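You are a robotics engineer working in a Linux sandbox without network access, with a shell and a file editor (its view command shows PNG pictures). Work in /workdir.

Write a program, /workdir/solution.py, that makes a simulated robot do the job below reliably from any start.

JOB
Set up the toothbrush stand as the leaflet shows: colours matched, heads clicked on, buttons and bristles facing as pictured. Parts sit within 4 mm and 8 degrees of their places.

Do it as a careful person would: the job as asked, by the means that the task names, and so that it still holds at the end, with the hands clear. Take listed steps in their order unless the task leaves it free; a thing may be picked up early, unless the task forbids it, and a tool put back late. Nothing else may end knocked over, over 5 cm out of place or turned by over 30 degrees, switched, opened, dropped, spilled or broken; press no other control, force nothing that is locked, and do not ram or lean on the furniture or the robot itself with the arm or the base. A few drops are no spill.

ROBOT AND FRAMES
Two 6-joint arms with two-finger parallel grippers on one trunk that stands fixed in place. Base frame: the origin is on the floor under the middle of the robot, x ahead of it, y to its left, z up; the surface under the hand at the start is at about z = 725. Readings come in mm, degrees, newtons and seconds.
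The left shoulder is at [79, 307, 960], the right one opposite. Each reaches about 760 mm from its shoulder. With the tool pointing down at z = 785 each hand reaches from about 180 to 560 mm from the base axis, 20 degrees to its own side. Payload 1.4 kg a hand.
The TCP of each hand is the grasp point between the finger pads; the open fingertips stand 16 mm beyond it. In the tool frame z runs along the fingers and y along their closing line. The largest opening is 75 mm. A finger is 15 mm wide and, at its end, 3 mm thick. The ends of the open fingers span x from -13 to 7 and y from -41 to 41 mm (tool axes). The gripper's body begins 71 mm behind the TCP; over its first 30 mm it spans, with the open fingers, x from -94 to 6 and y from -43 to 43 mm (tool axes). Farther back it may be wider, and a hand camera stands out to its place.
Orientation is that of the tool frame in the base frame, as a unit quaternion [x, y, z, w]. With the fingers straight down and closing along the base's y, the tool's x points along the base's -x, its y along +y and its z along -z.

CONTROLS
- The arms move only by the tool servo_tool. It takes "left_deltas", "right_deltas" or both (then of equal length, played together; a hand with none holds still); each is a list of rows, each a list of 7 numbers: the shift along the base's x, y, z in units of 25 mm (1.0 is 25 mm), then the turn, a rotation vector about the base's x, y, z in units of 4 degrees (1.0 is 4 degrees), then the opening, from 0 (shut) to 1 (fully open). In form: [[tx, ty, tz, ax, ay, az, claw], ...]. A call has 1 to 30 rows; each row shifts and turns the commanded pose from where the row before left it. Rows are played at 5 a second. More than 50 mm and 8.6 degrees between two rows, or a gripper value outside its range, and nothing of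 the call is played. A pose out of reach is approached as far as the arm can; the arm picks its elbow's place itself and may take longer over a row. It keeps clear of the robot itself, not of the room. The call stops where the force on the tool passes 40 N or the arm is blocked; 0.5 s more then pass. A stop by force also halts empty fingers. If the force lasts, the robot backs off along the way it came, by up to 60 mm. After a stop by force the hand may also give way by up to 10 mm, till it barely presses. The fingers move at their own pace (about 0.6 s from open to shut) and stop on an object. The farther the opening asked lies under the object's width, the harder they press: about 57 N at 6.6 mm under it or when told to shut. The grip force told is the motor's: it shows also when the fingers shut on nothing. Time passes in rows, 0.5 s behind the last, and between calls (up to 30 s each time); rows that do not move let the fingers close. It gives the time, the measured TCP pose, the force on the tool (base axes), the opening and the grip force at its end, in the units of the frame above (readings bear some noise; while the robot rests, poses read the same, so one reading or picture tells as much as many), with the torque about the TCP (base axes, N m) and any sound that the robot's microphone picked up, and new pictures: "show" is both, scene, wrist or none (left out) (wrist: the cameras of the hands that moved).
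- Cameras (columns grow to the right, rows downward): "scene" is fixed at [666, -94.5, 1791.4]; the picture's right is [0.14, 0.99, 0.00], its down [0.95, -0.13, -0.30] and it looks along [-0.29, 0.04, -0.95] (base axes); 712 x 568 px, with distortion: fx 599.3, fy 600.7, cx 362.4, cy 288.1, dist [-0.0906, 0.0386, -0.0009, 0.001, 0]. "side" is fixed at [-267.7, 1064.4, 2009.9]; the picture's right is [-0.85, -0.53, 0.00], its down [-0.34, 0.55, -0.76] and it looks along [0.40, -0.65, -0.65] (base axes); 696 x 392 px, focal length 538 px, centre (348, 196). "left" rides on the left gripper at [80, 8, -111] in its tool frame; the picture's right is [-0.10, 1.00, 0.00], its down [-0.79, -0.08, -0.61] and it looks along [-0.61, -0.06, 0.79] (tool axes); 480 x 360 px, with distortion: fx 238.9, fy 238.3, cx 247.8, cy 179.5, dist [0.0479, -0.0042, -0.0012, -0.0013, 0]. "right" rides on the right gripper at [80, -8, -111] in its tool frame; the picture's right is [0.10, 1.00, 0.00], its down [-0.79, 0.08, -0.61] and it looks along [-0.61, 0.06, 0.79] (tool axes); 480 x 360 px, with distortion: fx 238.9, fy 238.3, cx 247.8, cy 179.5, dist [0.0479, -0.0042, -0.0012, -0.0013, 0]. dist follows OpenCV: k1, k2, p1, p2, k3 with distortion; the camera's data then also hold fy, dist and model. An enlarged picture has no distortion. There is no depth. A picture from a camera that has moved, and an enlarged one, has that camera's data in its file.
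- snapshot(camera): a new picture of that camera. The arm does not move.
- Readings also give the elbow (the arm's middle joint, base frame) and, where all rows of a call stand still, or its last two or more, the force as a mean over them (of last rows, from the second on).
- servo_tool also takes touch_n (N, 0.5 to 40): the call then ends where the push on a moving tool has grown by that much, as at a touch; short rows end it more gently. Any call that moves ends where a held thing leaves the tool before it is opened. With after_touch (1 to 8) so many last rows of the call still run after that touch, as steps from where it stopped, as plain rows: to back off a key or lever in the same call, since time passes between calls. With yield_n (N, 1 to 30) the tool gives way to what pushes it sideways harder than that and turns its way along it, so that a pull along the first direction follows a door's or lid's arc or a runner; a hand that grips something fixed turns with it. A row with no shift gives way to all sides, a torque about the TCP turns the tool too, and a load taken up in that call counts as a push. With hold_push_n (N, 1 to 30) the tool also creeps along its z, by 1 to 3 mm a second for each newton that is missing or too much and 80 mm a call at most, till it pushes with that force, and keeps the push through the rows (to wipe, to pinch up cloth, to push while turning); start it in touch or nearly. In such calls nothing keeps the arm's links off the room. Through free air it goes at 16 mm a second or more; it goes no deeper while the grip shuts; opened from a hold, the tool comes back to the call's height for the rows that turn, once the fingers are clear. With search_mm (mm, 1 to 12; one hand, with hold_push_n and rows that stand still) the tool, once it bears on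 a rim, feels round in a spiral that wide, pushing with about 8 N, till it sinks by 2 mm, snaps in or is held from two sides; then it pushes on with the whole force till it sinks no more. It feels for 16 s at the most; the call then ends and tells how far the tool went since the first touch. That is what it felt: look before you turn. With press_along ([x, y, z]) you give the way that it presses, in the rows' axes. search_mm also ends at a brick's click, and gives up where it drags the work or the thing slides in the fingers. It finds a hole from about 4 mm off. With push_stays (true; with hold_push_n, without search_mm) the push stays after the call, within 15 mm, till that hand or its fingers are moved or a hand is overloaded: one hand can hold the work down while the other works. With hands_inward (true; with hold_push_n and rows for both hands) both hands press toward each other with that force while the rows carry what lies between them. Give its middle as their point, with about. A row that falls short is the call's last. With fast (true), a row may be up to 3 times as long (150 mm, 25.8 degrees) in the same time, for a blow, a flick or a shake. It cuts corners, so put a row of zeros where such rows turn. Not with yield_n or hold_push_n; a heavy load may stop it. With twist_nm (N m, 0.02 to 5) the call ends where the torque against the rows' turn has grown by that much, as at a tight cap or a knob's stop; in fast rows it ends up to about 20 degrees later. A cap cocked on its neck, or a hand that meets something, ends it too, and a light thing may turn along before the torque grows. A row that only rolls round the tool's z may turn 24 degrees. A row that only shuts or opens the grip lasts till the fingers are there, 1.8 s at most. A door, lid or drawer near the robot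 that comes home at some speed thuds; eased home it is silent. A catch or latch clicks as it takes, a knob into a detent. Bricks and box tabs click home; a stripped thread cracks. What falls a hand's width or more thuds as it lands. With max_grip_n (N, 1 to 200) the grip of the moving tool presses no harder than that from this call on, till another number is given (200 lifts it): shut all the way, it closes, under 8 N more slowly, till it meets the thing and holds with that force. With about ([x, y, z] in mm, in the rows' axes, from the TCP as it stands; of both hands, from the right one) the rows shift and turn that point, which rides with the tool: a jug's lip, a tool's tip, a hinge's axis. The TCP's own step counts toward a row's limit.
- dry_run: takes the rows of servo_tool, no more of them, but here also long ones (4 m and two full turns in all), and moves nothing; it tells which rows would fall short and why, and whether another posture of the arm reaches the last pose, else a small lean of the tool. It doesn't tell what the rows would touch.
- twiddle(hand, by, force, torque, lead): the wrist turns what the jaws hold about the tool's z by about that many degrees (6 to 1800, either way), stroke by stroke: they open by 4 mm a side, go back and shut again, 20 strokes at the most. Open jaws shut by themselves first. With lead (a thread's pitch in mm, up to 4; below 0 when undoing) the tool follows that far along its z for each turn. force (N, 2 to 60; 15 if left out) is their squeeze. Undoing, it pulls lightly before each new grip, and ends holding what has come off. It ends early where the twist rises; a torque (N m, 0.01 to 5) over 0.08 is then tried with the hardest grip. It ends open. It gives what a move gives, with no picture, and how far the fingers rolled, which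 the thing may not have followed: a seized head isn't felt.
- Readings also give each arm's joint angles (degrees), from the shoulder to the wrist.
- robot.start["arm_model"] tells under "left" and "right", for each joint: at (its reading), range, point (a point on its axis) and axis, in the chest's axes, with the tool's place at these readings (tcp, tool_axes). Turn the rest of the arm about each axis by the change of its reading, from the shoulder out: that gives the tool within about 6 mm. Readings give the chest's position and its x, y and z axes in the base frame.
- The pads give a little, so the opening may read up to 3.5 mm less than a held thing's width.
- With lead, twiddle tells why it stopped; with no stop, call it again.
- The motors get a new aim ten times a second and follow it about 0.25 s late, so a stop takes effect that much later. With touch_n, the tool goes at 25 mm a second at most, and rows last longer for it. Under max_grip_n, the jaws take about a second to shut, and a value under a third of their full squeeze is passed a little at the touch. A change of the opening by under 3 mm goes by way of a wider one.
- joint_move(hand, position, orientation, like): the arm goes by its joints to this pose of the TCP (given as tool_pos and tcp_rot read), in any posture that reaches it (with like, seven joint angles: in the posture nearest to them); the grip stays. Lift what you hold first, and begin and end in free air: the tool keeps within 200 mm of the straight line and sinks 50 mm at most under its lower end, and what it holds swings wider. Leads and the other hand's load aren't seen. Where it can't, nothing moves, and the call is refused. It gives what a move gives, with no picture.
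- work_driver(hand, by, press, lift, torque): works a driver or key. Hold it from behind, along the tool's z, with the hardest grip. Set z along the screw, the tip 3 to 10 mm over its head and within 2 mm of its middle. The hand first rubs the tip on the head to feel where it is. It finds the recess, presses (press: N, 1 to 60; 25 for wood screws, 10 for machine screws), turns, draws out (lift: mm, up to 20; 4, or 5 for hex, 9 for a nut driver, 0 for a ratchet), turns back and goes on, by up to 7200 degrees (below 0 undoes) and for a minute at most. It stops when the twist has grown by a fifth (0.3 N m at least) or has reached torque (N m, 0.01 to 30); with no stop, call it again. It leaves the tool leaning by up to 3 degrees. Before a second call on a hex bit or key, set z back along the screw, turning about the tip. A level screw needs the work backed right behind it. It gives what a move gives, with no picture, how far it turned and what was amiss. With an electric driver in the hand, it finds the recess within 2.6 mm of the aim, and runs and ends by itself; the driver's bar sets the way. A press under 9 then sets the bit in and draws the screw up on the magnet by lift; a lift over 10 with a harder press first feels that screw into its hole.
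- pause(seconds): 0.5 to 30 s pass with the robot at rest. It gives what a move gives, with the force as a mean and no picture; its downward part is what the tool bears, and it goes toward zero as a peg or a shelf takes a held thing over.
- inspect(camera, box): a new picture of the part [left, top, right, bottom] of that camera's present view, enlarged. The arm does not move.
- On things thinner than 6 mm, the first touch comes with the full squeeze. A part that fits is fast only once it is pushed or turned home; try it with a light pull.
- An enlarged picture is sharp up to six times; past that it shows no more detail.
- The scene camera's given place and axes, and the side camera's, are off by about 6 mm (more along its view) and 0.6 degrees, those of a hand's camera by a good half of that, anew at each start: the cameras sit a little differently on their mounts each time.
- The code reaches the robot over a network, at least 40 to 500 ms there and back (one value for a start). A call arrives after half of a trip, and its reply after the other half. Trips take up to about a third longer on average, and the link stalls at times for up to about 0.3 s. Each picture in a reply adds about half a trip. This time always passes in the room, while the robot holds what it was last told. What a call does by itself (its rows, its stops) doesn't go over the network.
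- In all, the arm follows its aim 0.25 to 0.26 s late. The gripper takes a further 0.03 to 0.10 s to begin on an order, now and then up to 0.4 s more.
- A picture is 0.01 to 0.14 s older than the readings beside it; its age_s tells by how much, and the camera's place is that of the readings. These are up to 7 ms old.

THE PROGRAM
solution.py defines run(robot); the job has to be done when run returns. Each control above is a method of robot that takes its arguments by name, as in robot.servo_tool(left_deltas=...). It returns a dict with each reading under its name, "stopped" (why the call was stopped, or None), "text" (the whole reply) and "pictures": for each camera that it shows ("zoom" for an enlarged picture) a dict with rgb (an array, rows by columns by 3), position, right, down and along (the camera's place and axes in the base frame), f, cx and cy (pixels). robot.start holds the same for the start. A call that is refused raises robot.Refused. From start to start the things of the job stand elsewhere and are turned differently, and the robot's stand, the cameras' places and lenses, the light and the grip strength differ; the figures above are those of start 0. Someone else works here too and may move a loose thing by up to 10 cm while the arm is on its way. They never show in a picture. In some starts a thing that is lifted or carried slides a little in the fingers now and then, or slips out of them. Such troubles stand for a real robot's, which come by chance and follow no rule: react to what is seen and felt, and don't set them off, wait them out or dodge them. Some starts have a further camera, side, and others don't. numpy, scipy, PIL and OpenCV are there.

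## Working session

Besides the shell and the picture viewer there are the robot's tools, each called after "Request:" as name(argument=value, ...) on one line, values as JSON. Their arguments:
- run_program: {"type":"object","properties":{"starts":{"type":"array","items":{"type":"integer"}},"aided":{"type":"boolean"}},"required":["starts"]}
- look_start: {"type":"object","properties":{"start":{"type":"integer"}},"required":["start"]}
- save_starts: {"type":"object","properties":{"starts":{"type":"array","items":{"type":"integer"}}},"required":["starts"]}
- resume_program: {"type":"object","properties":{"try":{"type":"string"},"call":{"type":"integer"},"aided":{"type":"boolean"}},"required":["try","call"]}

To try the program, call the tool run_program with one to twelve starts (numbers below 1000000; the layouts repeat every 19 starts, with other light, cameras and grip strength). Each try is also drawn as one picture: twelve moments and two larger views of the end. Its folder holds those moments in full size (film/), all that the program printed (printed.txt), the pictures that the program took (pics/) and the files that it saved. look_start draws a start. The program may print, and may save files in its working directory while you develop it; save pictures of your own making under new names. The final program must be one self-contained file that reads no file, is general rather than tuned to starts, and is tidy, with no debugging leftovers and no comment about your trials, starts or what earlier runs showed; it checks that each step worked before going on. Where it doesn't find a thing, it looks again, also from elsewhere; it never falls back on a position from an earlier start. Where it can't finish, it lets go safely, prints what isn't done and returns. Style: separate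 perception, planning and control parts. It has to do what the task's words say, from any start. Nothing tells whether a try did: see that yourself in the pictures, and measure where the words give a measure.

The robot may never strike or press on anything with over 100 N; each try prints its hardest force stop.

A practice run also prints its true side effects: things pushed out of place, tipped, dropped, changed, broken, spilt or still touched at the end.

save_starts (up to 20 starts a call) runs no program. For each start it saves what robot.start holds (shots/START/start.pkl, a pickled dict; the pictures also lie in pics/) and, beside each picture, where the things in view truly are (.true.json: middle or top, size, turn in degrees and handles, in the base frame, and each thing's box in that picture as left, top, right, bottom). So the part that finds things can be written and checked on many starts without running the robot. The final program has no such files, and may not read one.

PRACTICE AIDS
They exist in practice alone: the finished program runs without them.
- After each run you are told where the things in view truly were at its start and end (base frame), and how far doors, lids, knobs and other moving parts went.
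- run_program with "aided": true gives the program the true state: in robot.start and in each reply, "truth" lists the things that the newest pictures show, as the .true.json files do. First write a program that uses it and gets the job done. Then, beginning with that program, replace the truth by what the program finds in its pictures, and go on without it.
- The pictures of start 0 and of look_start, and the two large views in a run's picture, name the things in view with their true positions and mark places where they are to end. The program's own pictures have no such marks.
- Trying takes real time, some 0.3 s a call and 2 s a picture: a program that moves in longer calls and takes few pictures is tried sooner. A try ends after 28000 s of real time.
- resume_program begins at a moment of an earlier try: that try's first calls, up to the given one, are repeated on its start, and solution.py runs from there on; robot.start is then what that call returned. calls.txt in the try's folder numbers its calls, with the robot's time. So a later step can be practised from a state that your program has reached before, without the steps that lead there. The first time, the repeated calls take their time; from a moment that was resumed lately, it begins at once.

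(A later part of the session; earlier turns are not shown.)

```bash
cd /workdir; cat src/50_scene.py
```

```text
# =====================================================================
# Perception, part 3: the scene. Known things are followed from picture to
# picture; unknown and missing ones are searched for by their colour.
# =====================================================================

# For each kind of thing: its solids, the colour to search for, and the yaws that look different.
KINDS = {
    'stand': (stand_solids, 'slate', 360), 'rack': (rack_solids, 'sky', 180), 'holder': (holder_solids, 'white', 180),
    'beaker': (beaker_solids, 'yellow', 0), 'handle': (handle_solids, None, 0),
    'dispenser': (dispenser_solids, 'teal', 0), 'ring': (ring_solids, None, 0), 'head': (head_solids, None, 0),
    'leaflet': (leaflet_solids, None, 0),
}
FLOORS = {'stand': STAND_FLOOR, 'rack': RACK_FLOOR, 'holder': HOLDER_FLOOR}
FRONTS = ('handle', 'head')                                 # the last solid of these marks the front
LYING = {'handle': 91, 'dispenser': 90, 'beaker': 93, 'ring': 90, 'head': 91}       # the lean of a fallen part
PLAN_X, PLAN_Y = np.arange(100, 1000, 5.0), np.arange(-700, 700, 5.0)


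class Thing(Node):
    def __init__(self, kind, label=None):
        solids, key, self.yaws = KINDS[kind]
        super().__init__(kind if label is None else f'{label} {kind}', np.eye(4),
                         solids=solids(label) if label in COLOURS else solids())
        self.kind, self.label = kind, label
        self.round, self.radius = kind in LYING and kind not in FRONTS, self.solids[0].points[:, 0].max()
        self.known, self.faced = False, kind not in FRONTS
        self.seen = self.missed = 0             # the last pictures that showed it, and that should have
        self.clues, self.refuted = [], []       # the last pictures in which it was found anew; finds that proved false
        self.glimpsed = False                   # found anew, but from one side only: it may stand or lie
        points = np.vstack([solid.points for solid in self.solids])
        self.box = np.array([points.min(0), points.max(0)])
        self.middle = np.array([0, 0, self.box[1, 2] / 2])
        self.plain = {'handle': self.solids[:-1], 'head': plain_head_solids()}.get(kind, self.solids)
        self.patches = [solid for solid in self.solids if solid.colour == (key or label) and solid.traced]
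        if kind == 'head':
            self.patches = [Solid('blue', self.solids[-1].points), Solid('tufts', points[points[:, 1] > -7.2])]
        elif kind == 'dispenser':
            self.patches.append(Solid('tube', points))

    @property
    def shape(self):
        """The solids to look for; the button or bristles are left out while the front is unknown."""
        return self.solids if self.faced else self.plain

    @property
    def lost(self):
        return not self.known or self.missed > self.seen

    def question(self, count):
        """From now on it counts as lost, unless a picture after this one shows it."""
        self.missed = max(self.missed, count + 0.5)

    @property
    def lying(self):
        return lean_of(self.pose) > 45

    def placed(self):
        pose = self.pose
        return [(solid, pose) for solid in self.shape]

    def level_doubt(self, pose, deviation):
        """A covariance in the thing's own axes at this pose, from deviations in base axes about its middle."""
        return carried(deviation, frame(pose[:3, :3].T, self.middle))

    def slack(self):
        """The covariance of how far it may have been nudged, or have slid in the fingers, unnoticed."""
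        if isinstance(self.parent, Hand):
            return carried(np.array([3, 1, 4, 2 * DEG, 6 * DEG, 2 * DEG]), inverse(self.local)) \
                + np.diag(spread(0, 2, 0, 4) ** 2)
        if self.lying:
            return self.level_doubt(self.pose, spread(6, 4, 5, 6)) + np.diag(spread(0, 0, 0, 20) ** 2)
        return np.diag((spread(6, 0.3, 0.3, 4) if self.parent is None else spread(1, 2, 2, 8)) ** 2)

    def span(self, low=0.0, high=np.inf):
        """The corners of a box around the part of the thing between two heights."""
        box = self.box.clip((-np.inf, -np.inf, low), (np.inf, np.inf, high))
        return apply(self.pose, np.array(list(itertools.product(*box.T))))

    def surroundings(self):
        """The corners of a box that holds the thing whichever way it is turned."""
        return apply(self.pose, self.middle[None]) + CORNERS * (np.ptp(self.box, axis=0).max() / 2 + 5)


class Clue:
    """A view together with what was known when it was taken, so that guesses can be tried on it later."""

    def __init__(self, view, camera_doubt, others):
        self.view, self.camera, self.doubt, self.others = view, view.camera.pose, camera_doubt, others

    def match(self, thing, pose, doubt):
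        pose = inverse(self.camera) @ pose
        carry = adjoint(inverse(pose))
        return Match(self.view, thing.plain, pose, carry @ self.doubt @ carry.T + doubt, self.others)

    def side(self, pose):
        """The direction from which it shows a thing at this pose."""
        return unit(self.camera[:3, 3] - pose[:3, 3])

    def scale(self, pose):
        return self.view.focal / norm(self.camera[:3, 3] - pose[:3, 3])


class Scene:
    def __init__(self, start):
        self.belief, self.hands, self.cameras, self.mounts = Belief(), {}, {}, {}
        for name in HANDS:
            self.hands[name] = self.belief.add(Hand(name, self._reading(start, name)), Hand.DEVIATION)
        for name, picture in start['pictures'].items():
            pose, hand = picture_pose(picture), self.hands.get(name)
            if hand:
                self.mounts[name] = pose = inverse(hand.reading) @ pose
            deviation = spread(2.2, 4.6, 0.3, 0.3) if hand else spread(5, 10, 0.6, 0.6)
            self.cameras[name] = self.belief.add(Node(name, pose, hand), deviation)
        labels = {'handle': COLOURS, 'ring': COLOURS, 'head': ('first', 'second', 'third')}
        things = [Thing(kind, label) for kind in KINDS for label in labels.get(kind, [None])]
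        self.things = {thing.name: self.belief.add(thing, np.zeros(6)) for thing in things}
        self.lenses, self.samples = dict(start['pictures']), {name: [] for name in self.cameras}
        self.wood, self.count, self.edges = {}, 0, None
        self.plan = np.zeros((3, len(PLAN_X), len(PLAN_Y)), np.float32)
        self.read(start)

    @staticmethod
    def _reading(reply, name):
        return frame(Rotation.from_quat(reply[f'{name}_tcp_rot']).as_matrix(), reply[f'{name}_tool_pos'])

    def read(self, reply):
        for name, hand in self.hands.items():
            if f'{name}_tool_pos' in reply:
                hand.take_reading(self._reading(reply, name), self.belief)
                hand.opening = reply[f'{name}_width']

    def known(self, *kinds):
        return [thing for thing in self.things.values() if thing.known and (not kinds or thing.kind in kinds)]

    def see(self, name, picture, enlarged=False, search=True):
        """Takes in one picture of the named camera."""
        hand = self.hands.get(name)
        if hand:
            hand.take_reading(picture_pose(picture) @ inverse(self.mounts[name]), self.belief)
        if not enlarged and len(self.samples[name]) < 5:
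            self.samples[name].append(picture)
            self.wood[name] = wood_colour(self.samples[name])
        if self.wood.get(name) is None:
            return None
        self.count += 1
        view = View(picture, self.cameras[name], self.wood[name])
        if hand and hand.held is None and not enlarged:
            self._see_fingers(view, hand)
        for thing in self._in_view(view):
            self._follow(view, thing)
        for thing in self.things.values():
            if search and (thing.lost or thing.glimpsed) and thing.parent is None:
                self._search(view, thing)
            if thing.kind == 'head' and not thing.lost:
                self._see_tufts(view, thing)
            elif thing.kind == 'handle' and thing.seen == self.count:
                self._see_button(view, thing)
        if not enlarged and not self.things['leaflet'].known:
            self._map(view)
        return view

    def solids(self, *but):
        """The solids of the robot and the known things with their poses, but for those of the given nodes."""
        nodes = [node for node in (*self.hands.values(), *self.known()) if node not in but]
        return [item for node in nodes for item in node.placed()] + [(SHELF, np.eye(4))]

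    def clear_share(self, name, camera, points, placed):
        """The share of the points that the named camera would see from this pose, past the given solids."""
        back, lens = inverse(camera), self.lenses[name]
        seen = apply(back, points)
        pixels = (lens['cx'], lens['cy']) + lens['f'] * seen[:, :2] / seen[:, 2:].clip(1, None)
        inside = ((pixels > 20) & (pixels < np.array(lens['rgb'].shape[1::-1]) - 20)).all(1) & (seen[:, 2] > 20)
        if not inside.any():
            return 0.0
        return np.mean(inside & (first_hits(unit(seen), [(solid, back @ pose) for solid, pose in placed])[0] > norm(seen)))

    # ----- following known things -----

    def _others(self, view, *but):
        back = inverse(view.camera.pose)
        return [(solid, back @ pose) for solid, pose in self.solids(*but)]

    def _in_view(self, view):
        """The known things in the picture, the clearest first."""
        back, weights = inverse(view.camera.pose), {}
        for thing in self.known():
            outline = Outline(view, thing.shape, back @ thing.pose, [])
            if len(outline):
                outline = Outline(view, thing.shape, back @ thing.pose, self._others(view, thing))
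                weights[thing] = len(outline) * (0.3 if thing.kind in ('head', 'ring', 'holder') else 1)
        return sorted((thing for thing in weights if weights[thing]), key=weights.get, reverse=True)

    def _see_fingers(self, view, hand):
        pose, jacobian = self.belief.relative(hand, view.camera)
        doubt = self.belief.doubt(hand, view.camera)
        match = Match(view, hand.fingers(), pose, doubt + np.diag(spread(0.3, 0.3, 0.1, 0.1) ** 2), [])
        if match.count > 20 and match.support > 0.7 and match.surprise < 25:
            self.belief.update(jacobian, *match.blurred(spread(0.4, 0.4, 0.5, 0.5)))

    def _follow(self, view, thing):
        """Matches a thing where it is expected and, if that fits badly, as if it or its base had been nudged."""
        self.belief.loosen(thing, thing.slack() / 3600)
        pose, jacobian = self.belief.relative(thing, view.camera)
        doubt, others = self.belief.doubt(thing, view.camera), self._others(view, thing)
        match = Match(view, thing.shape, pose, doubt, others)
        if match.count < 12:
            return
        nudges, root = [(thing, thing.slack())], thing.root
        if isinstance(root, Hand):
            nudges.append((thing, 9 * thing.slack()))
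        elif root is not thing and root.seen < self.count:
            nudges.append((root, root.slack()))
        for node, slack in nudges:
            if match.support < 0.8 or match.surprise > 25:
                carry = adjoint(inverse(thing.pose) @ node.pose)
                wider = Match(view, thing.shape, pose, doubt + carry @ slack @ carry.T, others)
                better = wider.found.sum() > (0.9 if match.surprise > 25 else 1.25) * match.found.sum()
                if better and wider.count >= 30 and wider.support > 0.78 and wider.surprise < 25:
                    self.belief.loosen(node, slack)
                    match = wider
                    break
        if match.surprise < 25 and match.support > (0.6 if match.certain else 0.75):
            self.belief.update(jacobian, *match.blurred(spread(0.15, 0.15, 0.08, self._yaw_blur(view, thing, match))))
            if match.count >= 20:
                thing.seen = self.count
        elif match.count >= 20 and match.filled < 0.3:
            thing.missed = self.count

    @staticmethod
    def _yaw_blur(view, thing, match):
        """An outline tells which way a button faces only if that is seen in full, and never which way bristles do."""
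        if thing.kind != 'handle':
            return 40.0 if thing.kind == 'head' else 0.08
        pose, button = inverse(view.camera.pose) @ thing.pose, thing.solids[-1]
        facing = unit(inverse(pose)[:3, 3] - button.centre)[1] < -0.47
        shown = match.found[match.outline.owner == len(thing.solids) - 1].sum()
        return 1.0 if facing and shown >= 10 and view.contains(view.project(apply(pose, button.points))).all() else 40.0

    def _turn(self, thing, yaw, deviation):
        """Takes in that a front is elsewhere than was thought. What rides on the thing may have turned too, or not."""
        self.belief.hang(thing, thing.parent, turn('z', yaw))
        self.belief.loosen(thing, spread(0, 0, 0, deviation))
        thing.faced = True
        for rider in self.known('head'):
            if rider.parent is thing:
                self.belief.hang(rider, thing, turn('z', -yaw))
                self.belief.loosen(rider, spread(0, 0, 0, abs(yaw)))

    def _see_button(self, view, handle):
        """Turns a handle so that its button lies where the picture shows it; doubts its front if it is missing."""
        yaws = np.arange(-180, 180, 5)
        poses = inverse(view.camera.pose) @ handle.pose @ turn('z', yaws)
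        spots = apply(poses, np.array([[0, -handle.radius, BUTTON_Z]]))[:, 0]
        rays, pixels = unit(spots), view.project(spots)
        size = view.focal * 10 / spots[:, 2] * (rays * poses[:, :3, 1]).sum(1)
        size *= view.contains(pixels) & (first_hits(rays, self._others(view, handle))[0] > norm(spots) - 3)
        evidence = sample(view.share['white'], pixels) * (size > 3)
        mean = np.sum(evidence ** 4 * np.exp(1j * yaws * DEG))
        yaw = np.angle(mean) / DEG

        def in_full_view(yaw):
            return size[np.abs(wrap(yaws - yaw)) < 33].min() > 6

        if (evidence > 0.6).sum() >= 3 and abs(mean) > 0.9 * np.sum(evidence ** 4):
            if not handle.faced or (abs(yaw) > 10 and in_full_view(yaw)):
                self._turn(handle, yaw, 10)
        if not isinstance(handle.parent, Hand) and in_full_view(0) and evidence[np.abs(yaws) < 33].max() < 0.3:
            handle.faced = False

    def _see_tufts(self, view, head):
        """Takes in which way a head faces, if the picture shows its bristles large and in full."""
        pose = inverse(view.camera.pose) @ head.pose
        spots = apply(pose, DISC_Z * UP + 8 * CORNERS)
        if not (20 < spots[:, 2].min() < view.focal / 2.3 and view.contains(view.project(spots)).all()) or (
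                first_hits(unit(spots), self._others(view, head))[0] < norm(spots) - 10).any():
            return
        tufts = Tufts(view, pose)
        if tufts.likeness < 0.88 or tufts.deviation > 15:
            return
        doubt = self.belief.doubt(head, view.camera)[5, 5] / DEG ** 2
        if not head.faced or tufts.yaw ** 2 > 6 * (doubt + tufts.deviation ** 2):
            self._turn(head, tufts.yaw, tufts.deviation + 2)
        elif tufts.deviation < 5:
            self.belief.pin(head, view.camera, pose @ turn('z', tufts.yaw), spread(1e3, 1e3, 1e3, tufts.deviation))

    # ----- searching -----

    def floor_at(self, point, thing):
        """The height of what a thing at this point stands on."""
        for plate_ in self.known(*FLOORS):
            local = apply(inverse(plate_.pose), np.array([point]))[0]
            if thing.kind not in FLOORS and (np.abs(local[:2]) < plate_.solids[0].points[:, :2].max(0)).all():
                return TABLE_Z + FLOORS[plate_.kind]
        return TABLE_Z

    def _guesses(self, view, thing, patch, attitudes, blob):
        """Poses, in one of the attitudes, in which a patch of the thing would lie at the blob; each with its fit."""
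        camera, moments = view.camera.pose, cv2.moments(blob)
        ray = camera[:3, :3] @ view.rays(np.array([moments['m10'], moments['m01']]) / moments['m00'])
        if ray[2] > -0.1:
            return []
        centres, floor = apply(attitudes, patch.centre[None])[:, 0], TABLE_Z
        for _ in range(2):
            points = camera[:3, 3] + np.outer(floor + centres[:, 2] - camera[2, 3], ray / ray[2])
            floor = self.floor_at(points.mean(0), thing)
        poses = frame(position=points - centres) @ attitudes
        seen = inverse(camera) @ poses
        fits = view.stems(seen) if patch.colour == 'blue' else view.overlaps(patch, seen, blob)
        peaks = ndimage.maximum_filter1d(fits, 9, mode='wrap')
        return [(fit, pose) for fit, peak, pose in zip(fits, peaks, poses) if fit == peak > 0.3]

    def _plausible(self, view, thing, pose):
        """Whether a thing can be there: on the table, and not inside another one."""
        if not (PLAN_X[0] < pose[0, 3] < PLAN_X[-1] and PLAN_Y[0] < pose[1, 3] < PLAN_Y[-1]):
            return False
        if any(norm(pose[:3, 3] - false[:3, 3]) < 15 for false in thing.refuted):
            return False
        middle = apply(pose, thing.solids[0].centre[None])
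        for other in self.known():
            local = apply(inverse(other.pose), middle)[0]
            if other is not thing and other.kind != 'holder' and not other.lost and any(
                    (solid.planes[:, :3] @ local + solid.planes[:, 3]).max() < 0 for solid in other.solids):
                return False
        if thing.seen and self.edges is not None:
            return self.inland(middle[0]) > -20
        angles = np.linspace(0, 2 * np.pi, 16, endpoint=False)
        size = np.abs(thing.solids[0].points[:, :2]).max(0) + (30 if thing.kind == 'handle' else 10)
        around = np.c_[np.c_[np.cos(angles), np.sin(angles)] * size * 1.3, np.zeros(16)]
        pixels = view.project(apply(inverse(view.camera.pose) @ pose, around))
        return sample(view.share['wood'] + view.share['sky'], pixels).mean() > 0.3

    def _candidates(self, view, thing, others):
        """Likely poses. A part that was seen before may have fallen over since."""
        attitudes = [turn('z', np.arange(0, 360 if thing.kind == 'head' else max(thing.yaws, 1), 6))]
        if thing.seen and thing.kind in LYING:
            fallen = turn('z', np.arange(0, 360, 6)) @ shift(z=thing.radius) @ turn('x', LYING[thing.kind])
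            attitudes.append(np.vstack([fallen @ turn('z', roll) for roll in ((90, 180, 270) if thing.kind == 'head' else (0,))]))
        poses = []
        for patch in thing.patches if thing.seen else [patch for patch in thing.patches[:2] if thing.kind != 'head']:
            like = ('dark', 'bristle', patch.colour, *MIXTURES.get(patch.colour, ())) if thing.seen else ()
            known = [(solid, pose) for solid, pose in others if solid.colour in like
                     or (solid.colour == 'dark' and solid.radius < 75 and view.camera.parent)]
            blobs = view.blobs(patch.colour, cv2.dilate(view.mask(known), np.ones((7, 7), np.uint8)))
            for each in attitudes:
                guesses = [guess for blob in blobs for guess in self._guesses(view, thing, patch, each, blob)]
                ranked = (pose for _, pose in sorted(guesses, key=lambda guess: -guess[0]))
                poses += itertools.islice((pose for pose in ranked if self._plausible(view, thing, pose)), 4)
        return poses

    def _search(self, view, thing):
        """Takes the pose that fits best in this view and in the last ones that showed the thing."""
        clue, options = Clue(view, self.belief.doubt(view.camera, None), self._others(view, thing)), []
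        for pose in self._candidates(view, thing, clue.others) + ([] if thing.lost else [thing.pose]):
            doubt = thing.level_doubt(pose, spread(10, 3, 4, 8) if lean_of(pose) > 45 else
                                      spread(14, 3 if thing.kind == 'handle' else 0.2, 0.1, 6))
            match = clue.match(thing, pose, doubt)
            if match.count >= (14 if thing.kind == 'ring' else 45) and match.support > 0.78 and match.filled > 0.6:
                earlier = [each.match(thing, pose @ from_twist(match.twist), doubt / 3) for each in thing.clues]
                worth = match.length + sum(max(each.length, 0) for each in earlier)
                options.append((worth * (0.95 if lean_of(pose) > 45 else 1), pose, doubt, match, earlier))
        if not options:
            return
        _, pose, doubt, match, earlier = max(options, key=lambda option: option[0])
        self.belief.reset(thing, None, pose, doubt)
        self.belief.update(self.belief.relative(thing, view.camera)[1], match.information, match.pull)
        confirmed = match.count >= 40 and any(each.count >= 40 and each.support > 0.75 and old.side(pose) @ clue.side(pose) < 0.87
                                              for each, old in zip(earlier, thing.clues))
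        thing.glimpsed = thing.seen > 0 and thing.kind in LYING and not confirmed
        rivals = [old for old in thing.clues if old.side(pose) @ clue.side(pose) > 0.97]
        clues = [old for old in thing.clues if old not in rivals] + [max([clue] + rivals, key=lambda each: each.scale(pose))]
        thing.clues = clues[-3:] if thing.glimpsed else []
        thing.known, thing.seen, thing.faced = True, self.count, thing.kind not in FRONTS
        if thing.kind == 'rack':
            self._find_heads(view, thing)

    def _find_heads(self, view, rack):
        """Turns the rack so that its heads stand where the picture shows them."""
        heads = [thing for thing in self.things.values() if thing.kind == 'head']
        places = [shift(x, RACK_Y, RACK_FLOOR) for x in RACK_X]
        axis = np.vstack([apply(place, np.array([(0, 0, z) for z in range(25, 70, 5)])) for place in places])
        pixels = view.project(apply(inverse(view.camera.pose) @ rack.pose @ turn('z', [0, 180]), axis))
        shown = sample(view.share['bristle'], pixels).mean(1)
        if abs(shown[0] - shown[1]) < 0.25 and any(head.parent is rack or not head.seen for head in heads):
            rack.known = False
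            return
        self.belief.hang(rack, None, turn('z', 180 * shown.argmax()))
        for head, place in zip(heads, places):
            if not head.seen:
                self.belief.reset(head, rack, place, spread(0.4, 0.3, 0.6, 3))
                head.known, head.faced, head.seen = True, True, self.count

    def settle(self, thing):
        """Takes in that a thing stands or lies flat on what is under it, unless it lies across an edge."""
        pose = thing.pose
        if not thing.lying:
            rest = shift(*pose[:2, 3], self.floor_at(pose[:3, 3], thing)) @ turn('z', yaw_of(pose))
            return self.belief.pin(thing, None, rest, spread(1e3, 0.2, 0.2, 1e3))
        floors = {self.floor_at(point, thing) for point in thing.span()}
        rest = shift(*pose[:2, 3], min(floors) + thing.radius) @ laid_flat(pose, LYING[thing.kind])
        offset, rotation = gap_between(pose, rest)
        if len(floors) == 1 and abs(offset[2]) < 7 and norm(rotation) < 7:
            self.belief.pin(thing, None, rest, spread(1e3, 0.4, 1, 1e3), frame(pose[:3, :3].T))

    # ----- the table and the leaflet -----

    def _map(self, view):
        """Adds the picture to a plan of the table's plane: how often seen, as wood and as white."""
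        points = np.stack(np.broadcast_arrays(PLAN_X[:, None], PLAN_Y, TABLE_Z), -1)
        seen = apply(inverse(view.camera.pose), points)
        pixels = view.project(seen).clip(-1, 2000)
        hidden = cv2.dilate(view.mask(self._others(view)), np.ones((5, 5), np.uint8))
        doubt = self.belief.doubt(view.camera, None)
        blur = np.trace(doubt[:3, :3]) + np.trace(doubt[3:5, 3:5]) * (norm(seen) ** 2 / (view.camera.pose[2, 3] - TABLE_Z)) ** 2
        weight = (seen[..., 2] > 50) * view.contains(pixels) * (sample(hidden, pixels) == 0) * 100 / (100 + blur)
        self.plan += weight * np.stack([np.ones_like(weight), *(sample(view.share[c], pixels) for c in ('wood', 'white'))])

    def find_table(self):
        """The table is the hull of the largest wooden patch."""
        wood = ndimage.binary_opening(self.plan[1] > 0.7 * (self.plan[0] + 0.05), iterations=3)
        patches, count = ndimage.label(wood)
        if count:
            i, j = np.nonzero(patches == 1 + np.bincount(patches[wood] - 1).argmax())
            self.edges = ConvexHull(np.c_[PLAN_X[i], PLAN_Y[j]]).equations

    def inland(self, points):
        """How far points lie inside the table's edges."""
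        return -(points[..., :2] @ self.edges[:, :2].T + self.edges[:, 2]).max(-1)

    def find_leaflet(self):
        """The leaflet's lower edge has white behind it, and wood before it and at both ends."""
        wood, white = self.plan[1:] / (self.plan[0] + 0.05)
        grid = np.stack(np.broadcast_arrays(np.arange(-55, 56)[:, None] * 5.0, np.arange(-55, 56) * 5.0, 0.0), -1)
        best = 0
        for yaw in range(0, 360, 3):
            x, y = np.moveaxis(apply(turn('z', -yaw), grid)[..., :2], -1, 0)
            behind, before = (np.abs(x) < 205) & (0 < y) & (y < 50), (np.abs(x) < 205) & (-30 < y) & (y < 0)
            ends = (np.abs(np.abs(x) - 230) < 15) & (-10 < y) & (y < 25)
            score = sum(cv2.filter2D(image, -1, (part / part.sum()).astype(np.float32), borderType=cv2.BORDER_CONSTANT)
                        for image, part in ((white - wood, behind), (wood - white, before), (wood - white, ends)))
            if score.max() > best:
                best, (i, j) = score.max(), np.unravel_index(score.argmax(), score.shape)
                pose = shift(PLAN_X[i], PLAN_Y[j], TABLE_Z) @ turn('z', yaw)
        if best > 1.4:
            self.belief.reset(self.things['leaflet'], None, pose, np.zeros(6))
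            self.things['leaflet'].known = True
        return best
```

```bash
cd /workdir; cat src/60_reach.py src/62_transfer.py
```

```text
# =====================================================================
# Planning, part 1: clearances, grasps and ways through the air.
# =====================================================================

FAR = 25.0                                  # clearances are not told apart beyond this
ROOM = 18.0                                 # with less clearance the hand only moves straight and slowly
GRACE = 2.2                                 # mm and degrees by which margins may shrink once a part is in the hand
STRAIGHT_ELBOW = np.arctan2(FOREARM[1], FOREARM[0]) / DEG - 90
HEADINGS, TILTS = np.arange(0, 360, 10), np.arange(-90, 91, 10)
BACK_OFF = 45.0
LEVERS = np.array([9, 8, 6, 4, 3, 2])        # about how many mm the hand moves for a degree of each joint
OPEN, SHUT = 75.0, 0.0
# For each kind: width, opening for the approach, place of the axis along the pads, heights of the fingertips.
GRIPS = {'handle': (27, 41, 0, (54, 72, 92)), 'dispenser': (28, 42, 0, (44, 62, 82)),
         'beaker': (50, 66, 0, (32, 46, 58)), 'head': (13.6, 28, 11, (7.5,)), 'ring': (18, 32, 15, (1.8,)),
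         'stand': (37.4, 52, 10, (STAND_FLOOR + 5, STAND_FLOOR + 11))}


def distances(points, solid, poses):
    """For each pose of a solid, its distance from the nearest of the points."""
    result, reach = np.full(len(poses), FAR), solid.radius + FAR
    if len(poses):
        centres = apply(poses, solid.centre[None])[:, 0]
        points = points[((points > centres.min(0) - reach) & (points < centres.max(0) + reach)).all(1)]
        for first in range(0, len(poses), 400):
            rows, columns = np.nonzero(cdist(centres[first:first + 400], points) < reach)
            rows += first
            local = np.einsum('ni,nij->nj', points[columns] - poses[rows, :3, 3], poses[rows, :3, :3])
            np.minimum.at(result, rows, (local @ solid.bounds[:, :3].T + solid.bounds[:, 3]).max(1))
    return result


def cloud_of(placed):
    return np.vstack([np.zeros((0, 3))] + [apply(pose, solid.cloud) for solid, pose in placed])


def clearance(points, placed, floor=TABLE_Z):
    """How far solids at stacks of poses stay from the points and the floor. Fingertips may come 3 mm closer."""
    return np.min([np.minimum(distances(points, solid, poses), apply(poses, solid.points)[..., 2].min(1) - floor)
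                   + 3 * (solid.colour == 'dark' and solid.traced) for solid, poses in placed], axis=0)


def strain(joints, grace=0.0):
    """Cost of a posture: it grows toward the joints' ends and the straight elbow, and is inf too near them."""
    low = np.maximum(JOINT_LOW, np.where(np.arange(6) == 2, STRAIGHT_ELBOW + 8, -180))
    room = np.minimum(joints - low, JOINT_HIGH - joints).min(-1) + grace
    cost = np.square(np.maximum(1 - room / 20, 0)) + np.square(joints[..., 4:] / (90, 150)).sum(-1)
    return np.where(room > 3, cost, np.inf)


def crowding(gaps):
    return np.where(gaps > 4, 2 * np.square(np.maximum(1 - gaps / 16, 0)), np.inf)


def all_round(tools):
    """Tool poses in a thing's frame, turned about its axis through the headings."""
    return turn('z', HEADINGS)[:, None, None] @ tools


def tilted_grasps(kind, tilts):
    """Tool poses in a thing's frame, by tilt and height, with the thing's axis between the pads."""
    _, _, along, heights = GRIPS[kind]
    across = (1 + 3.6 * np.clip(tilts / 25, -1, 1)) * along / 15
    poses = turn('y', 180 - tilts) @ shift(-across, 0, -along)
    lowest = apply(poses, FINGERTIP)[..., 2].min(1)
    return shift(z=np.array(heights) - lowest[:, None]) @ poses[:, None]


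@functools.cache
def grasps(kind):
    return all_round(tilted_grasps(kind, TILTS))


def lying_grasps(thing):
    """Tool poses in a fallen part's frame that come from above and keep the fingertips off what it lies on."""
    tilts, rolls = np.reshape(np.meshgrid(np.r_[-150:-20:10, 30:160:10], (-20, -10, 0, 10, 20)), (2, -1))
    pose, (_, opening, along, _) = thing.pose, GRIPS[thing.kind]
    headings = turn('z', np.arctan2(-pose[2, 1], -pose[2, 0]) / DEG + rolls + np.where(tilts < 0, 180, 0))
    tools = headings[:, None] @ tilted_grasps(thing.kind, tilts)
    inward = (headings[:, :3, 0] * np.sign(tilts)[:, None])[:, None]
    tips = apply(tools, np.vstack([(FINGERTIP + (0, opening / 2, 0)) * (1, side, 1) for side in (-1, 1)]))
    floor = max(TABLE_Z, apply(pose, thing.solids[0].points)[:, 2].min())
    back = ((floor + 2 - pose[2, 3] - tips @ pose[2, :3]).max(-1) / -(inward @ pose[2, :3])).clip(-along / 3, None)
    past_axis = (tips * inward[:, :, None]).sum(-1).max(-1) - back
    return (frame(position=-back[..., None] * inward) @ tools)[past_axis > 3.5][None]


def retreats(tools, rise=None):
    """The poses along which the open hand comes and goes; with rise, also those of the lift."""
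    poses = [tools @ shift(z=-back) for back in (0, BACK_OFF / 2, BACK_OFF)]
    return poses + ([] if rise is None else [shift(z=rise) @ tools])


def hand_gaps(points, tools, opening):
    """How far the open hand stays from the points while it comes and goes."""
    return np.min([clearance(points, [(solid, poses) for solid in hand_solids('left')[:3]]
                             + placed_fingers(poses, opening), -np.inf) for poses in retreats(tools)], axis=0)


def own_costs(kind, faced, tools):
    """Cost of grasps all round a thing: the hand must clear it, and the fingers its button or bristles."""
    width, opening, *_ = GRIPS[kind]
    solids = Thing(kind, COLOURS[0] if kind in ('handle', 'ring') else None).solids
    body = cloud_of([(solid, np.eye(4)) for solid in (solids[:-1] if kind in FRONTS else solids)])
    gaps = hand_gaps(body, tools[0].reshape(-1, 4, 4), opening + 2).reshape(tools.shape[1:3])
    costs = np.where(gaps > 3, 0, np.inf) + np.zeros(tools.shape[:3])
    if kind in FRONTS:
        least = {'handle': 0.5, 'head': -2.6}[kind]
        gaps = np.min([distances(solids[-1].cloud, *item) for item in
                       placed_fingers(tools.reshape(-1, 4, 4), width - 2)], axis=0).reshape(costs.shape)
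        gaps = gaps if faced else gaps.min(0)
        costs += np.where(gaps > least, 0.3 * np.maximum(1 - (gaps - least) / 3, 0), np.inf)
    tilts = np.arctan2(-tools[..., 2, 0], -tools[..., 2, 2]) / DEG
    return costs + (1.0 if kind in ('head', 'ring') else 0.5) * np.minimum(np.square((tilts - 18) / 28), 4)


@functools.cache
def grasp_costs(kind, faced):
    return own_costs(kind, faced, grasps(kind))


def reach_costs(hand, tools, rise):
    """What it takes to reach grasps at these tool poses, to come and go and to lift, if nothing is in the way."""
    return np.maximum(*(strain(hand.joints_for(poses)) for poses in (tools, shift(z=rise) @ tools)))


class Space:
    """The room in which one arm moves: the things and the other arm, but for the given ones."""

    def __init__(self, scene, name, *but):
        self.hand = scene.hands[name]
        self.grace = GRACE if self.hand.held else 0.0
        self.points = cloud_of([item for node in (*scene.known(), scene.hands[OTHER[name]])
                                if not any(node.rides_on(left_out) for left_out in (self.hand, *but))
                                for item in node.placed()] + [(SHELF, np.eye(4))])
        self.body = np.vstack([ARM_FOOT.cloud * (part, part, 1) + ARM_BASE[name] for part in (0.25, 0.6, 1)]
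                              + [SHELF.cloud + SHELF_MARGIN])

    def gaps(self, joints, opening, load=None):
        placed = self.hand.placed(joints, opening)
        tools = placed[len(ARM_SOLIDS)][1]
        carried = [(solid, tools @ load.local) for solid in load.solids] if load else []
        camera = distances(self.body, self.hand.solids[-1], arm_frames(self.hand.name, joints)[-1])
        return np.minimum(clearance(self.points, placed + carried), camera)

    def costs(self, tools, opening, rise, costs):
        """Adds to the costs of grasps at these tool poses what it takes to reach them, come, go and lift."""
        costs, shape = np.array(costs, float).ravel(), np.shape(costs)
        joints = [self.hand.joints_for(poses) for poses in retreats(tools.reshape(-1, 4, 4), rise)]
        costs += np.max([strain(each, self.grace) for each in joints], axis=0)
        for mishap in self.hand.mishaps:
            unlike = np.square((tools - mishap) / (1, 1, 1, 60)).sum((-1, -2)).ravel()
            costs += 1.5 * np.maximum(1 - unlike, 0)
        gaps = np.full(len(costs), FAR)
        for each in joints:
            alive = np.isfinite(costs) & (gaps > 4)
            if alive.any():
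                gaps[alive] = np.minimum(gaps[alive], self.gaps(each[alive], opening) + self.grace)
        return (costs + crowding(gaps)).reshape(shape)

    def _steps(self, corners):
        """Joint angles along straight lines between corners, close enough together to be checked."""
        pieces = [corners[:1]]
        for a, b in zip(corners, corners[1:]):
            count = int(np.abs(b - a) @ LEVERS / 14) + 1
            pieces.append(np.linspace(a, b, count + 1)[1:])
        return np.vstack(pieces)

    def _routes(self, ends):
        """Routes between two postures by corners above and behind them, the shortest first."""
        random, rises, corners = np.random.default_rng(0), np.array([25, 50, 80, 120, 170, 230]), []
        for joints, tool in zip(ends, self.hand.frames_at(ends)[-1]):
            inward = unit((ARM_BASE[self.hand.name] - tool[:3, 3]) * (1, 1, 0))
            poses = np.vstack([frame(position=rises[:, None] * (UP + pull * inward)) @ tool for pull in (0, 0.7)]
                              + [tool @ shift(z=-rises[:4])])
            every = np.vstack([self.hand.joints_for(poses), joints + rises[1:, None] * (0, -0.12, 0, 0.04, 0, 0)])
            corners.append(np.vstack([joints, every[np.isfinite(strain(every))]]))
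        routes = [np.array([ends[0], a, b, ends[1]]) for a in corners[0] for b in corners[1]]
        for _ in range(300):
            a, b = (each[random.integers(len(each))] for each in corners)
            middle = (a + b) / 2 + random.normal((0, -12, 0, 0, 0, 0), (12, 15, 15, 20, 15, 15))
            if np.isfinite(strain(middle)):
                routes.append(np.array([ends[0], a, middle, b, ends[1]]))
        return sorted(routes, key=lambda route: norm(np.diff(route, axis=0) * LEVERS).sum() + 60 * len(route))

    def _lead(self, joints, opening):
        """Short steps from a posture straight out to where there is room, coming no nearer to anything."""
        tool, leads = self.hand.frames_at(joints)[-1], []
        for direction in (-tool[:3, 2], unit(UP - tool[:3, 2]), UP):
            steps = self.hand.joints_for(moved(tool, np.arange(8, 121, 8)[:, None] * direction))
            steps = np.vstack([joints, steps[np.minimum.accumulate(np.isfinite(strain(steps)))]])
            gaps = self.gaps(steps, opening, self.hand.held)
            clear = (np.minimum.accumulate(gaps) > gaps[0] - 1.5) & (gaps > ROOM)
            leads += [steps[:clear.argmax() + 1]] if clear.any() else []
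        return min(leads, key=len, default=joints[None])

    def _crossing(self, ends, opening):
        """Steps between two postures that keep a margin, except where these do not; longer ones where there is room."""
        places, least = self.hand.frames_at(ends)[-1][:, :3, 3], self.gaps(ends, opening, self.hand.held)
        routes = self._routes(ends)
        for margin, slope, tries in ((FAR - 1, 0.25, 120), (12, 0.15, len(routes))):
            for route in routes[:tries]:
                steps = self._steps(route)
                apart = cdist(self.hand.frames_at(steps)[-1][:, :3, 3], places)
                need = np.minimum(margin, (least - np.clip(least / 5, 1, 3) + slope * apart).min(1))
                if len(steps) > 8 and (self.gaps(steps[2::6], opening, self.hand.held) < need[2::6]).any():
                    continue
                gaps = self.gaps(steps, opening, self.hand.held)
                if (gaps >= need).all():
                    roomy = (ndimage.minimum_filter1d(gaps, 7) > FAR - 1) & (apart[:, 1] > 0)
                    return steps[~roomy | (np.arange(len(steps)) % 3 == 0)]
        return None

    def way(self, goal, opening):
        """Joint angles, a row apart, along a short and clear way to the goal."""
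        start = self.hand.joints
        direct = np.linspace(start, goal, int(np.abs(goal - start) @ LEVERS / 10) + 2)
        if len(direct) < 10 and (gaps := self.gaps(direct, opening, self.hand.held)).min() > gaps[[0, -1]].min() - 0.5:
            return direct
        out, back = self._lead(start, opening), self._lead(goal, opening)[::-1]
        crossing = self._crossing(np.array([out[-1], back[0]]), opening)
        return None if crossing is None else np.vstack([out[1:], crossing, back[1:]])


def viewpoint(scene, name, points, shown, ranges, wish):
    """Cost and joint angles for a hand's camera to see points on the shown things, from a distance within the ranges.
    wish gives the cost of each direction from the points to the camera."""
    hand, mount, random = scene.hands[name], scene.cameras[name].local, np.random.default_rng(scene.count)
    azimuth, slope, distance = random.uniform((-180, 12, ranges[0]), (180, 90, ranges[1]), (6000, 3)).T
    sight = tool_pose((0, 0, 0), azimuth, 90 - slope)[:, :3, 2]
    tools = tool_pose((0, 0, 0), azimuth + random.normal(0, 18, 6000), 90 - slope - 38 + random.normal(0, 14, 6000))
    tools[:, :3, 3] = points.mean(0) - distance[:, None] * sight - tools[:, :3, :3] @ mount[:3, 3]
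    joints = hand.joints_for(tools)
    costs = strain(joints) + wish(-sight) + distance / 300 + np.nan_to_num(norm((joints - hand.joints) * LEVERS)) / 1500
    order, best = np.argsort(costs)[:min(500, np.isfinite(costs).sum())], (np.inf, None)
    if not len(order):
        return best
    placed = scene.solids(hand, *shown)
    for index in order[Space(scene, name).gaps(joints[order], OPEN) > FAR - 1][:60]:
        if costs[index] < best[0]:
            share = scene.clear_share(name, tools[index] @ mount, points, placed + hand.placed(joints[index], OPEN)[2:])
            if share > 0.25:
                best = min(best, (costs[index] + 4 * (1 - share), joints[index]), key=lambda option: option[0])
    return best


# =====================================================================
# Planning, part 2: which hand takes a part how, and where it sets it down.
# =====================================================================

RELAY = 3.0                                 # the cost of setting a part down on the way and taking it anew
TWIST = 2.0                                 # the cost of gripping it anew in its seat to turn it
LIFT = 26.0                                 # frees a part from its cup or peg
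AS_IT_IS = np.where(HEADINGS == 0, 0, np.inf)[:, None, None]       # the costs of a grasp that can't be turned
PULL = 70.0                                 # how far a ring beyond the hands' grasp is drawn in


class Place:
    """Where a thing is set down: a pose in a base's frame (None: the room), entered from depth above it."""

    def __init__(self, base, local, depth=0.0):
        self.base, self.local, self.depth = base, local, depth

    @property
    def pose(self):
        """On a handle, the front is the handle's, but for a little toward the stand's."""
        if self.base is None:
            return self.local
        off = yaw_of(self.base.local) if self.base.kind == 'handle' and self.base.parent else 0
        return self.base.pose @ turn('z', -np.clip(off / 2, -2, 2)) @ self.local

    def turned(self, yaw):
        return Place(self.base, self.local @ turn('z', yaw), self.depth)


def leaflet_steps(things):
    """The leaflet's steps in their order, each as the seats of its parts."""
    def socket(colour):
        return Place(things['stand'], shift(SOCKET_X[colour], 0, STAND_FLOOR), SOCKET_TOP - STAND_FLOOR)

    def neck(colour, z):
        return Place(things[f'{colour} handle'], shift(z=z), HANDLE_TOP - z)

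    heads = [thing for thing in things.values() if thing.kind == 'head']
    return [{things[f'{colour} handle']: socket(colour) for colour in COLOURS},
            {things[f'{colour} ring']: neck(colour, SHOULDER_Z) for colour in COLOURS},
            {head: neck(colour, NECK_Z) for head, colour in zip(heads, COLOURS)},
            {things['dispenser']: socket('white')},
            {things['beaker']: Place(things['stand'], shift(PEG_X, 0, STAND_FLOOR), PEG_TOP - STAND_FLOOR)}]


def turned_costs(costs):
    """From the costs of grasps on a thing, those on the same thing turned by each of the headings."""
    return np.stack([np.roll(costs, -step, 0) for step in range(len(HEADINGS))])


def cheapest(options):
    return min(options, key=lambda option: option[0])


class Transfer:
    """The ways to bring a part to its seat: at once, or by a free spot on the table. With no seat the part is
    only put aside, away from the points that are to be kept clear."""

    def __init__(self, scene, thing, seat, keep_clear=np.zeros((0, 3))):
        self.scene, self.thing, self.seat, self.keep_clear = scene, thing, seat, keep_clear
        self.spaces = {name: Space(scene, name, thing, scene.hands[OTHER[name]]) for name in HANDS}
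        self.grasps, self.own = grasps(thing.kind), grasp_costs(thing.kind, thing.faced)
        riders = [(solid, inverse(thing.pose) @ pose) for rider in scene.known()
                  if rider.parent is thing for solid, pose in rider.placed()]
        if riders:
            gaps = hand_gaps(cloud_of(riders), self.grasps.reshape(-1, 4, 4), GRIPS[thing.kind][1])
            self.own = self.own + crowding(gaps).reshape(self.own.shape)

    def _costs(self, name, place, tools, own=0.0, checked=True):
        """Costs of tool poses in the part's frame while it is at a place."""
        space, tools, rise = self.spaces[name], place.pose @ tools, max(place.depth + 8, LIFT)
        if not checked:
            return own + reach_costs(space.hand, tools, rise)
        return space.costs(tools, GRIPS[self.thing.kind][1], rise, own + np.zeros(tools.shape[:-2]))

    def _seat_costs(self):
        if self.seat is None:
            return dict.fromkeys(HANDS, self.own)
        costs = {name: self._costs(name, self.seat, self.grasps, self.own) for name in HANDS}
        return {name: each.min(0) + np.zeros(each.shape) if self.thing.round else each for name, each in costs.items()}

    def _onward(self, spot, checked):
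        """By the yaw at which the part stands on a spot: the cost of bringing it to its seat from there."""
        usable = np.where(np.isfinite(self.own).any(0), 0, np.inf)
        there = {name: self._costs(name, spot, self.grasps, usable, checked) for name in HANDS}
        direct = np.min([(turned_costs(there[name]) + self._seat_costs[name]).min((1, 2, 3)) for name in HANDS], 0)
        again = np.min([(turned_costs(there[name]) + self.own).min((1, 2, 3)) for name in HANDS], 0)
        return np.minimum(direct, again + 2 * RELAY + min(costs.min() for costs in self._seat_costs.values()))

    def _spots(self, radius):
        """Points on the table with room around them, each with the cost of its narrowness and distance."""
        points = np.array([(x, y, TABLE_Z) for x in range(240, 640, 45) for y in range(-450, 451, 45)])
        taken = np.vstack([self.spaces['left'].points, self.keep_clear])
        room = np.minimum(KDTree(taken[:, :2]).query(points[:, :2])[0], self.scene.inland(points))
        costs = np.square(np.maximum(1 - (room - radius) / 90, 0)) + norm(points - self.thing.pose[:3, 3]) / 1000
        return [(point, cost) for point, gap, cost in zip(points, room - radius, costs) if gap > 30]

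    def _best(self, tools, sources):
        """Cost, hand, grasp and place, from the costs of taking the part by tool poses turned through the headings."""
        def choice(place, onward, extra, checked=True):
            options = []
            for name, source in sources.items():
                usable = np.where(np.isfinite(source).any(0), 0, np.inf)
                total = turned_costs(self._costs(name, place, tools, usable, checked)) + source
                total += onward[:, None, None, None] + extra
                step, *index = np.unravel_index(total.argmin(), total.shape)
                options.append((total.min(), name, tools[tuple(index)], place.turned(HEADINGS[step])))
            return cheapest(options)

        best = (np.inf, None, None, None)
        if self.seat is not None:
            right = (HEADINGS == 0) | self.thing.round | (not self.thing.faced)
            best = choice(self.seat, np.where(right, 0, TWIST + np.abs(wrap(HEADINGS)) / 90), 0)
        relay = RELAY * (1 if self.thing.round or self.seat is None else 2)
        if best[0] > relay + min(source.min() for source in sources.values()) + 0.6:
            spots = [(Place(None, shift(*point)), relay + narrow) for point, narrow in self._spots(self.thing.radius)]
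            spots = [(choice(spot, self._onward(spot, False), extra, False)[0], spot, extra) for spot, extra in spots]
            for hope, spot, extra in sorted(spots, key=lambda item: item[0])[:12]:
                if hope < best[0] - 0.3:
                    best = cheapest([best, choice(spot, self._onward(spot, True), extra)])
        return best

    def sources(self):
        here = Place(None, self.thing.pose)
        return {name: self._costs(name, here, self.grasps, self.own) for name in HANDS}

    def taking(self):
        """For a part at rest: cost, hand, and the tool's pose in the part's frame."""
        if not self.thing.lying:
            return self._best(self.grasps, self.sources())[:3]
        tools = lying_grasps(self.thing)
        own = own_costs(self.thing.kind, self.thing.faced, all_round(tools))[0]
        own += 3 * np.abs((self.thing.pose @ tools)[..., 2, 1])
        sources = {name: self._costs(name, Place(None, self.thing.pose), tools, own)[0] for name in HANDS}
        options = [(costs.min() + 6 * RELAY, name, tools[0, costs.argmin()]) for name, costs in sources.items()]
        raising = np.isfinite(np.minimum(*sources.values())) & (tools[0, :, 2, 2] < -0.1)
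        if raising.any():
            sources = {name: AS_IT_IS + costs[raising] for name, costs in sources.items()}
            options.append(self._best(all_round(tools[:, raising]), sources)[:3])
        return cheapest(options)

    def setting(self):
        """For a part in the hand: cost and place."""
        cost, _, _, place = self._best(all_round(inverse(self.thing.local)), {self.thing.parent.name: AS_IT_IS})
        return cost, place

    def laying(self):
        """For a fallen part in the hand: cost and place to lay it with its top toward a hand, for a better grasp."""
        thing, space = self.thing, self.spaces[self.thing.parent.name]
        lying = turn('z', -np.arctan2(thing.pose[1, 2], thing.pose[0, 2]) / DEG) @ laid_flat(thing.pose, LYING[thing.kind])
        options = [(np.inf, None)]
        for point, narrow in self._spots(thing.radius):
            poses = shift(*point + thing.radius * UP) @ turn('z', HEADINGS) @ lying @ shift(*-thing.middle)
            room = np.min([distances(space.points, solid, poses) for solid in thing.solids]
                          + [self.scene.inland(apply(poses, thing.box)).min(1) - 10], axis=0)
            outward = poses[:, :3, 2] @ np.transpose([unit((point - base) * (1, 1, 0)) for base in ARM_BASE.values()])
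            wish = (3 * outward + [abs(norm((point - base)[:2]) - 420) / 60 for base in ARM_BASE.values()]).min(1)
            costs = space.costs(poses @ inverse(thing.local), GRIPS[thing.kind][1], LIFT, wish + narrow + crowding(room - 10))
            options.append((costs.min(), Place(None, poses[costs.argmin()])))
        return cheapest(options)

    def neighbour(self):
        """The nearest loose part that may be in the hands' way, if any."""
        loose = {other: norm(other.pose[:2, 3] - self.thing.pose[:2, 3]) for other in self.scene.known(*LYING)
                 if other is not self.thing and other.parent is None and other.kind != 'ring'}
        return min((other for other in loose if loose[other] < 130), key=loose.get, default=None)

    def twisting(self):
        """For a part in its seat: cost, hand and grasp to turn it toward its front, and how far that goes."""
        wanted, options = yaw_of(inverse(self.thing.pose) @ self.seat.pose), []
        usable = np.where(np.isfinite(self.own).any(0), 0, np.inf)
        for name in HANDS:
            worst = there = self._costs(name, Place(None, self.thing.pose), self.grasps, usable)
            for step in range(1, int(abs(wanted) / 10) + 2):
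                worst = np.maximum(worst, np.roll(there, -step if wanted > 0 else step, 0))
                angle = np.clip(wanted, -10 * step, 10 * step)
                total = worst + self.own + (TWIST + abs(wanted - angle) / 30 if angle != wanted else 0)
                options.append((total.min(), name, self.grasps.reshape(-1, 4, 4)[total.argmin()], angle))
        return cheapest(options)

    def drawing(self):
        """For a ring too far away to be gripped: cost, hand, the pose in which the shut fingertips rest in its
        hole, and the way to draw it."""
        options, top = [], self.thing.pose[:3, 3] + 7 * UP
        for name, space in self.spaces.items():
            inward = unit((ARM_BASE[name] - top) * (1, 1, 0))
            heading, tilt, roll = np.reshape(np.meshgrid((-15, 0, 15), range(20, 70, 4), (-90, 0, 90)), (3, -1))
            tools = tool_pose(top, heading + np.arctan2(-inward[1], -inward[0]) / DEG, tilt) @ turn('z', roll)
            tools = tools @ shift(-1, 0, -14)
            costs = np.max([space.costs(moved(tools, part * PULL * inward), SHUT, LIFT, tilt / 30) for part in (0, 0.5, 1)], 0)
            options.append((costs.min(), name, tools[costs.argmin()], PULL * inward))
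        return cheapest(options)
```

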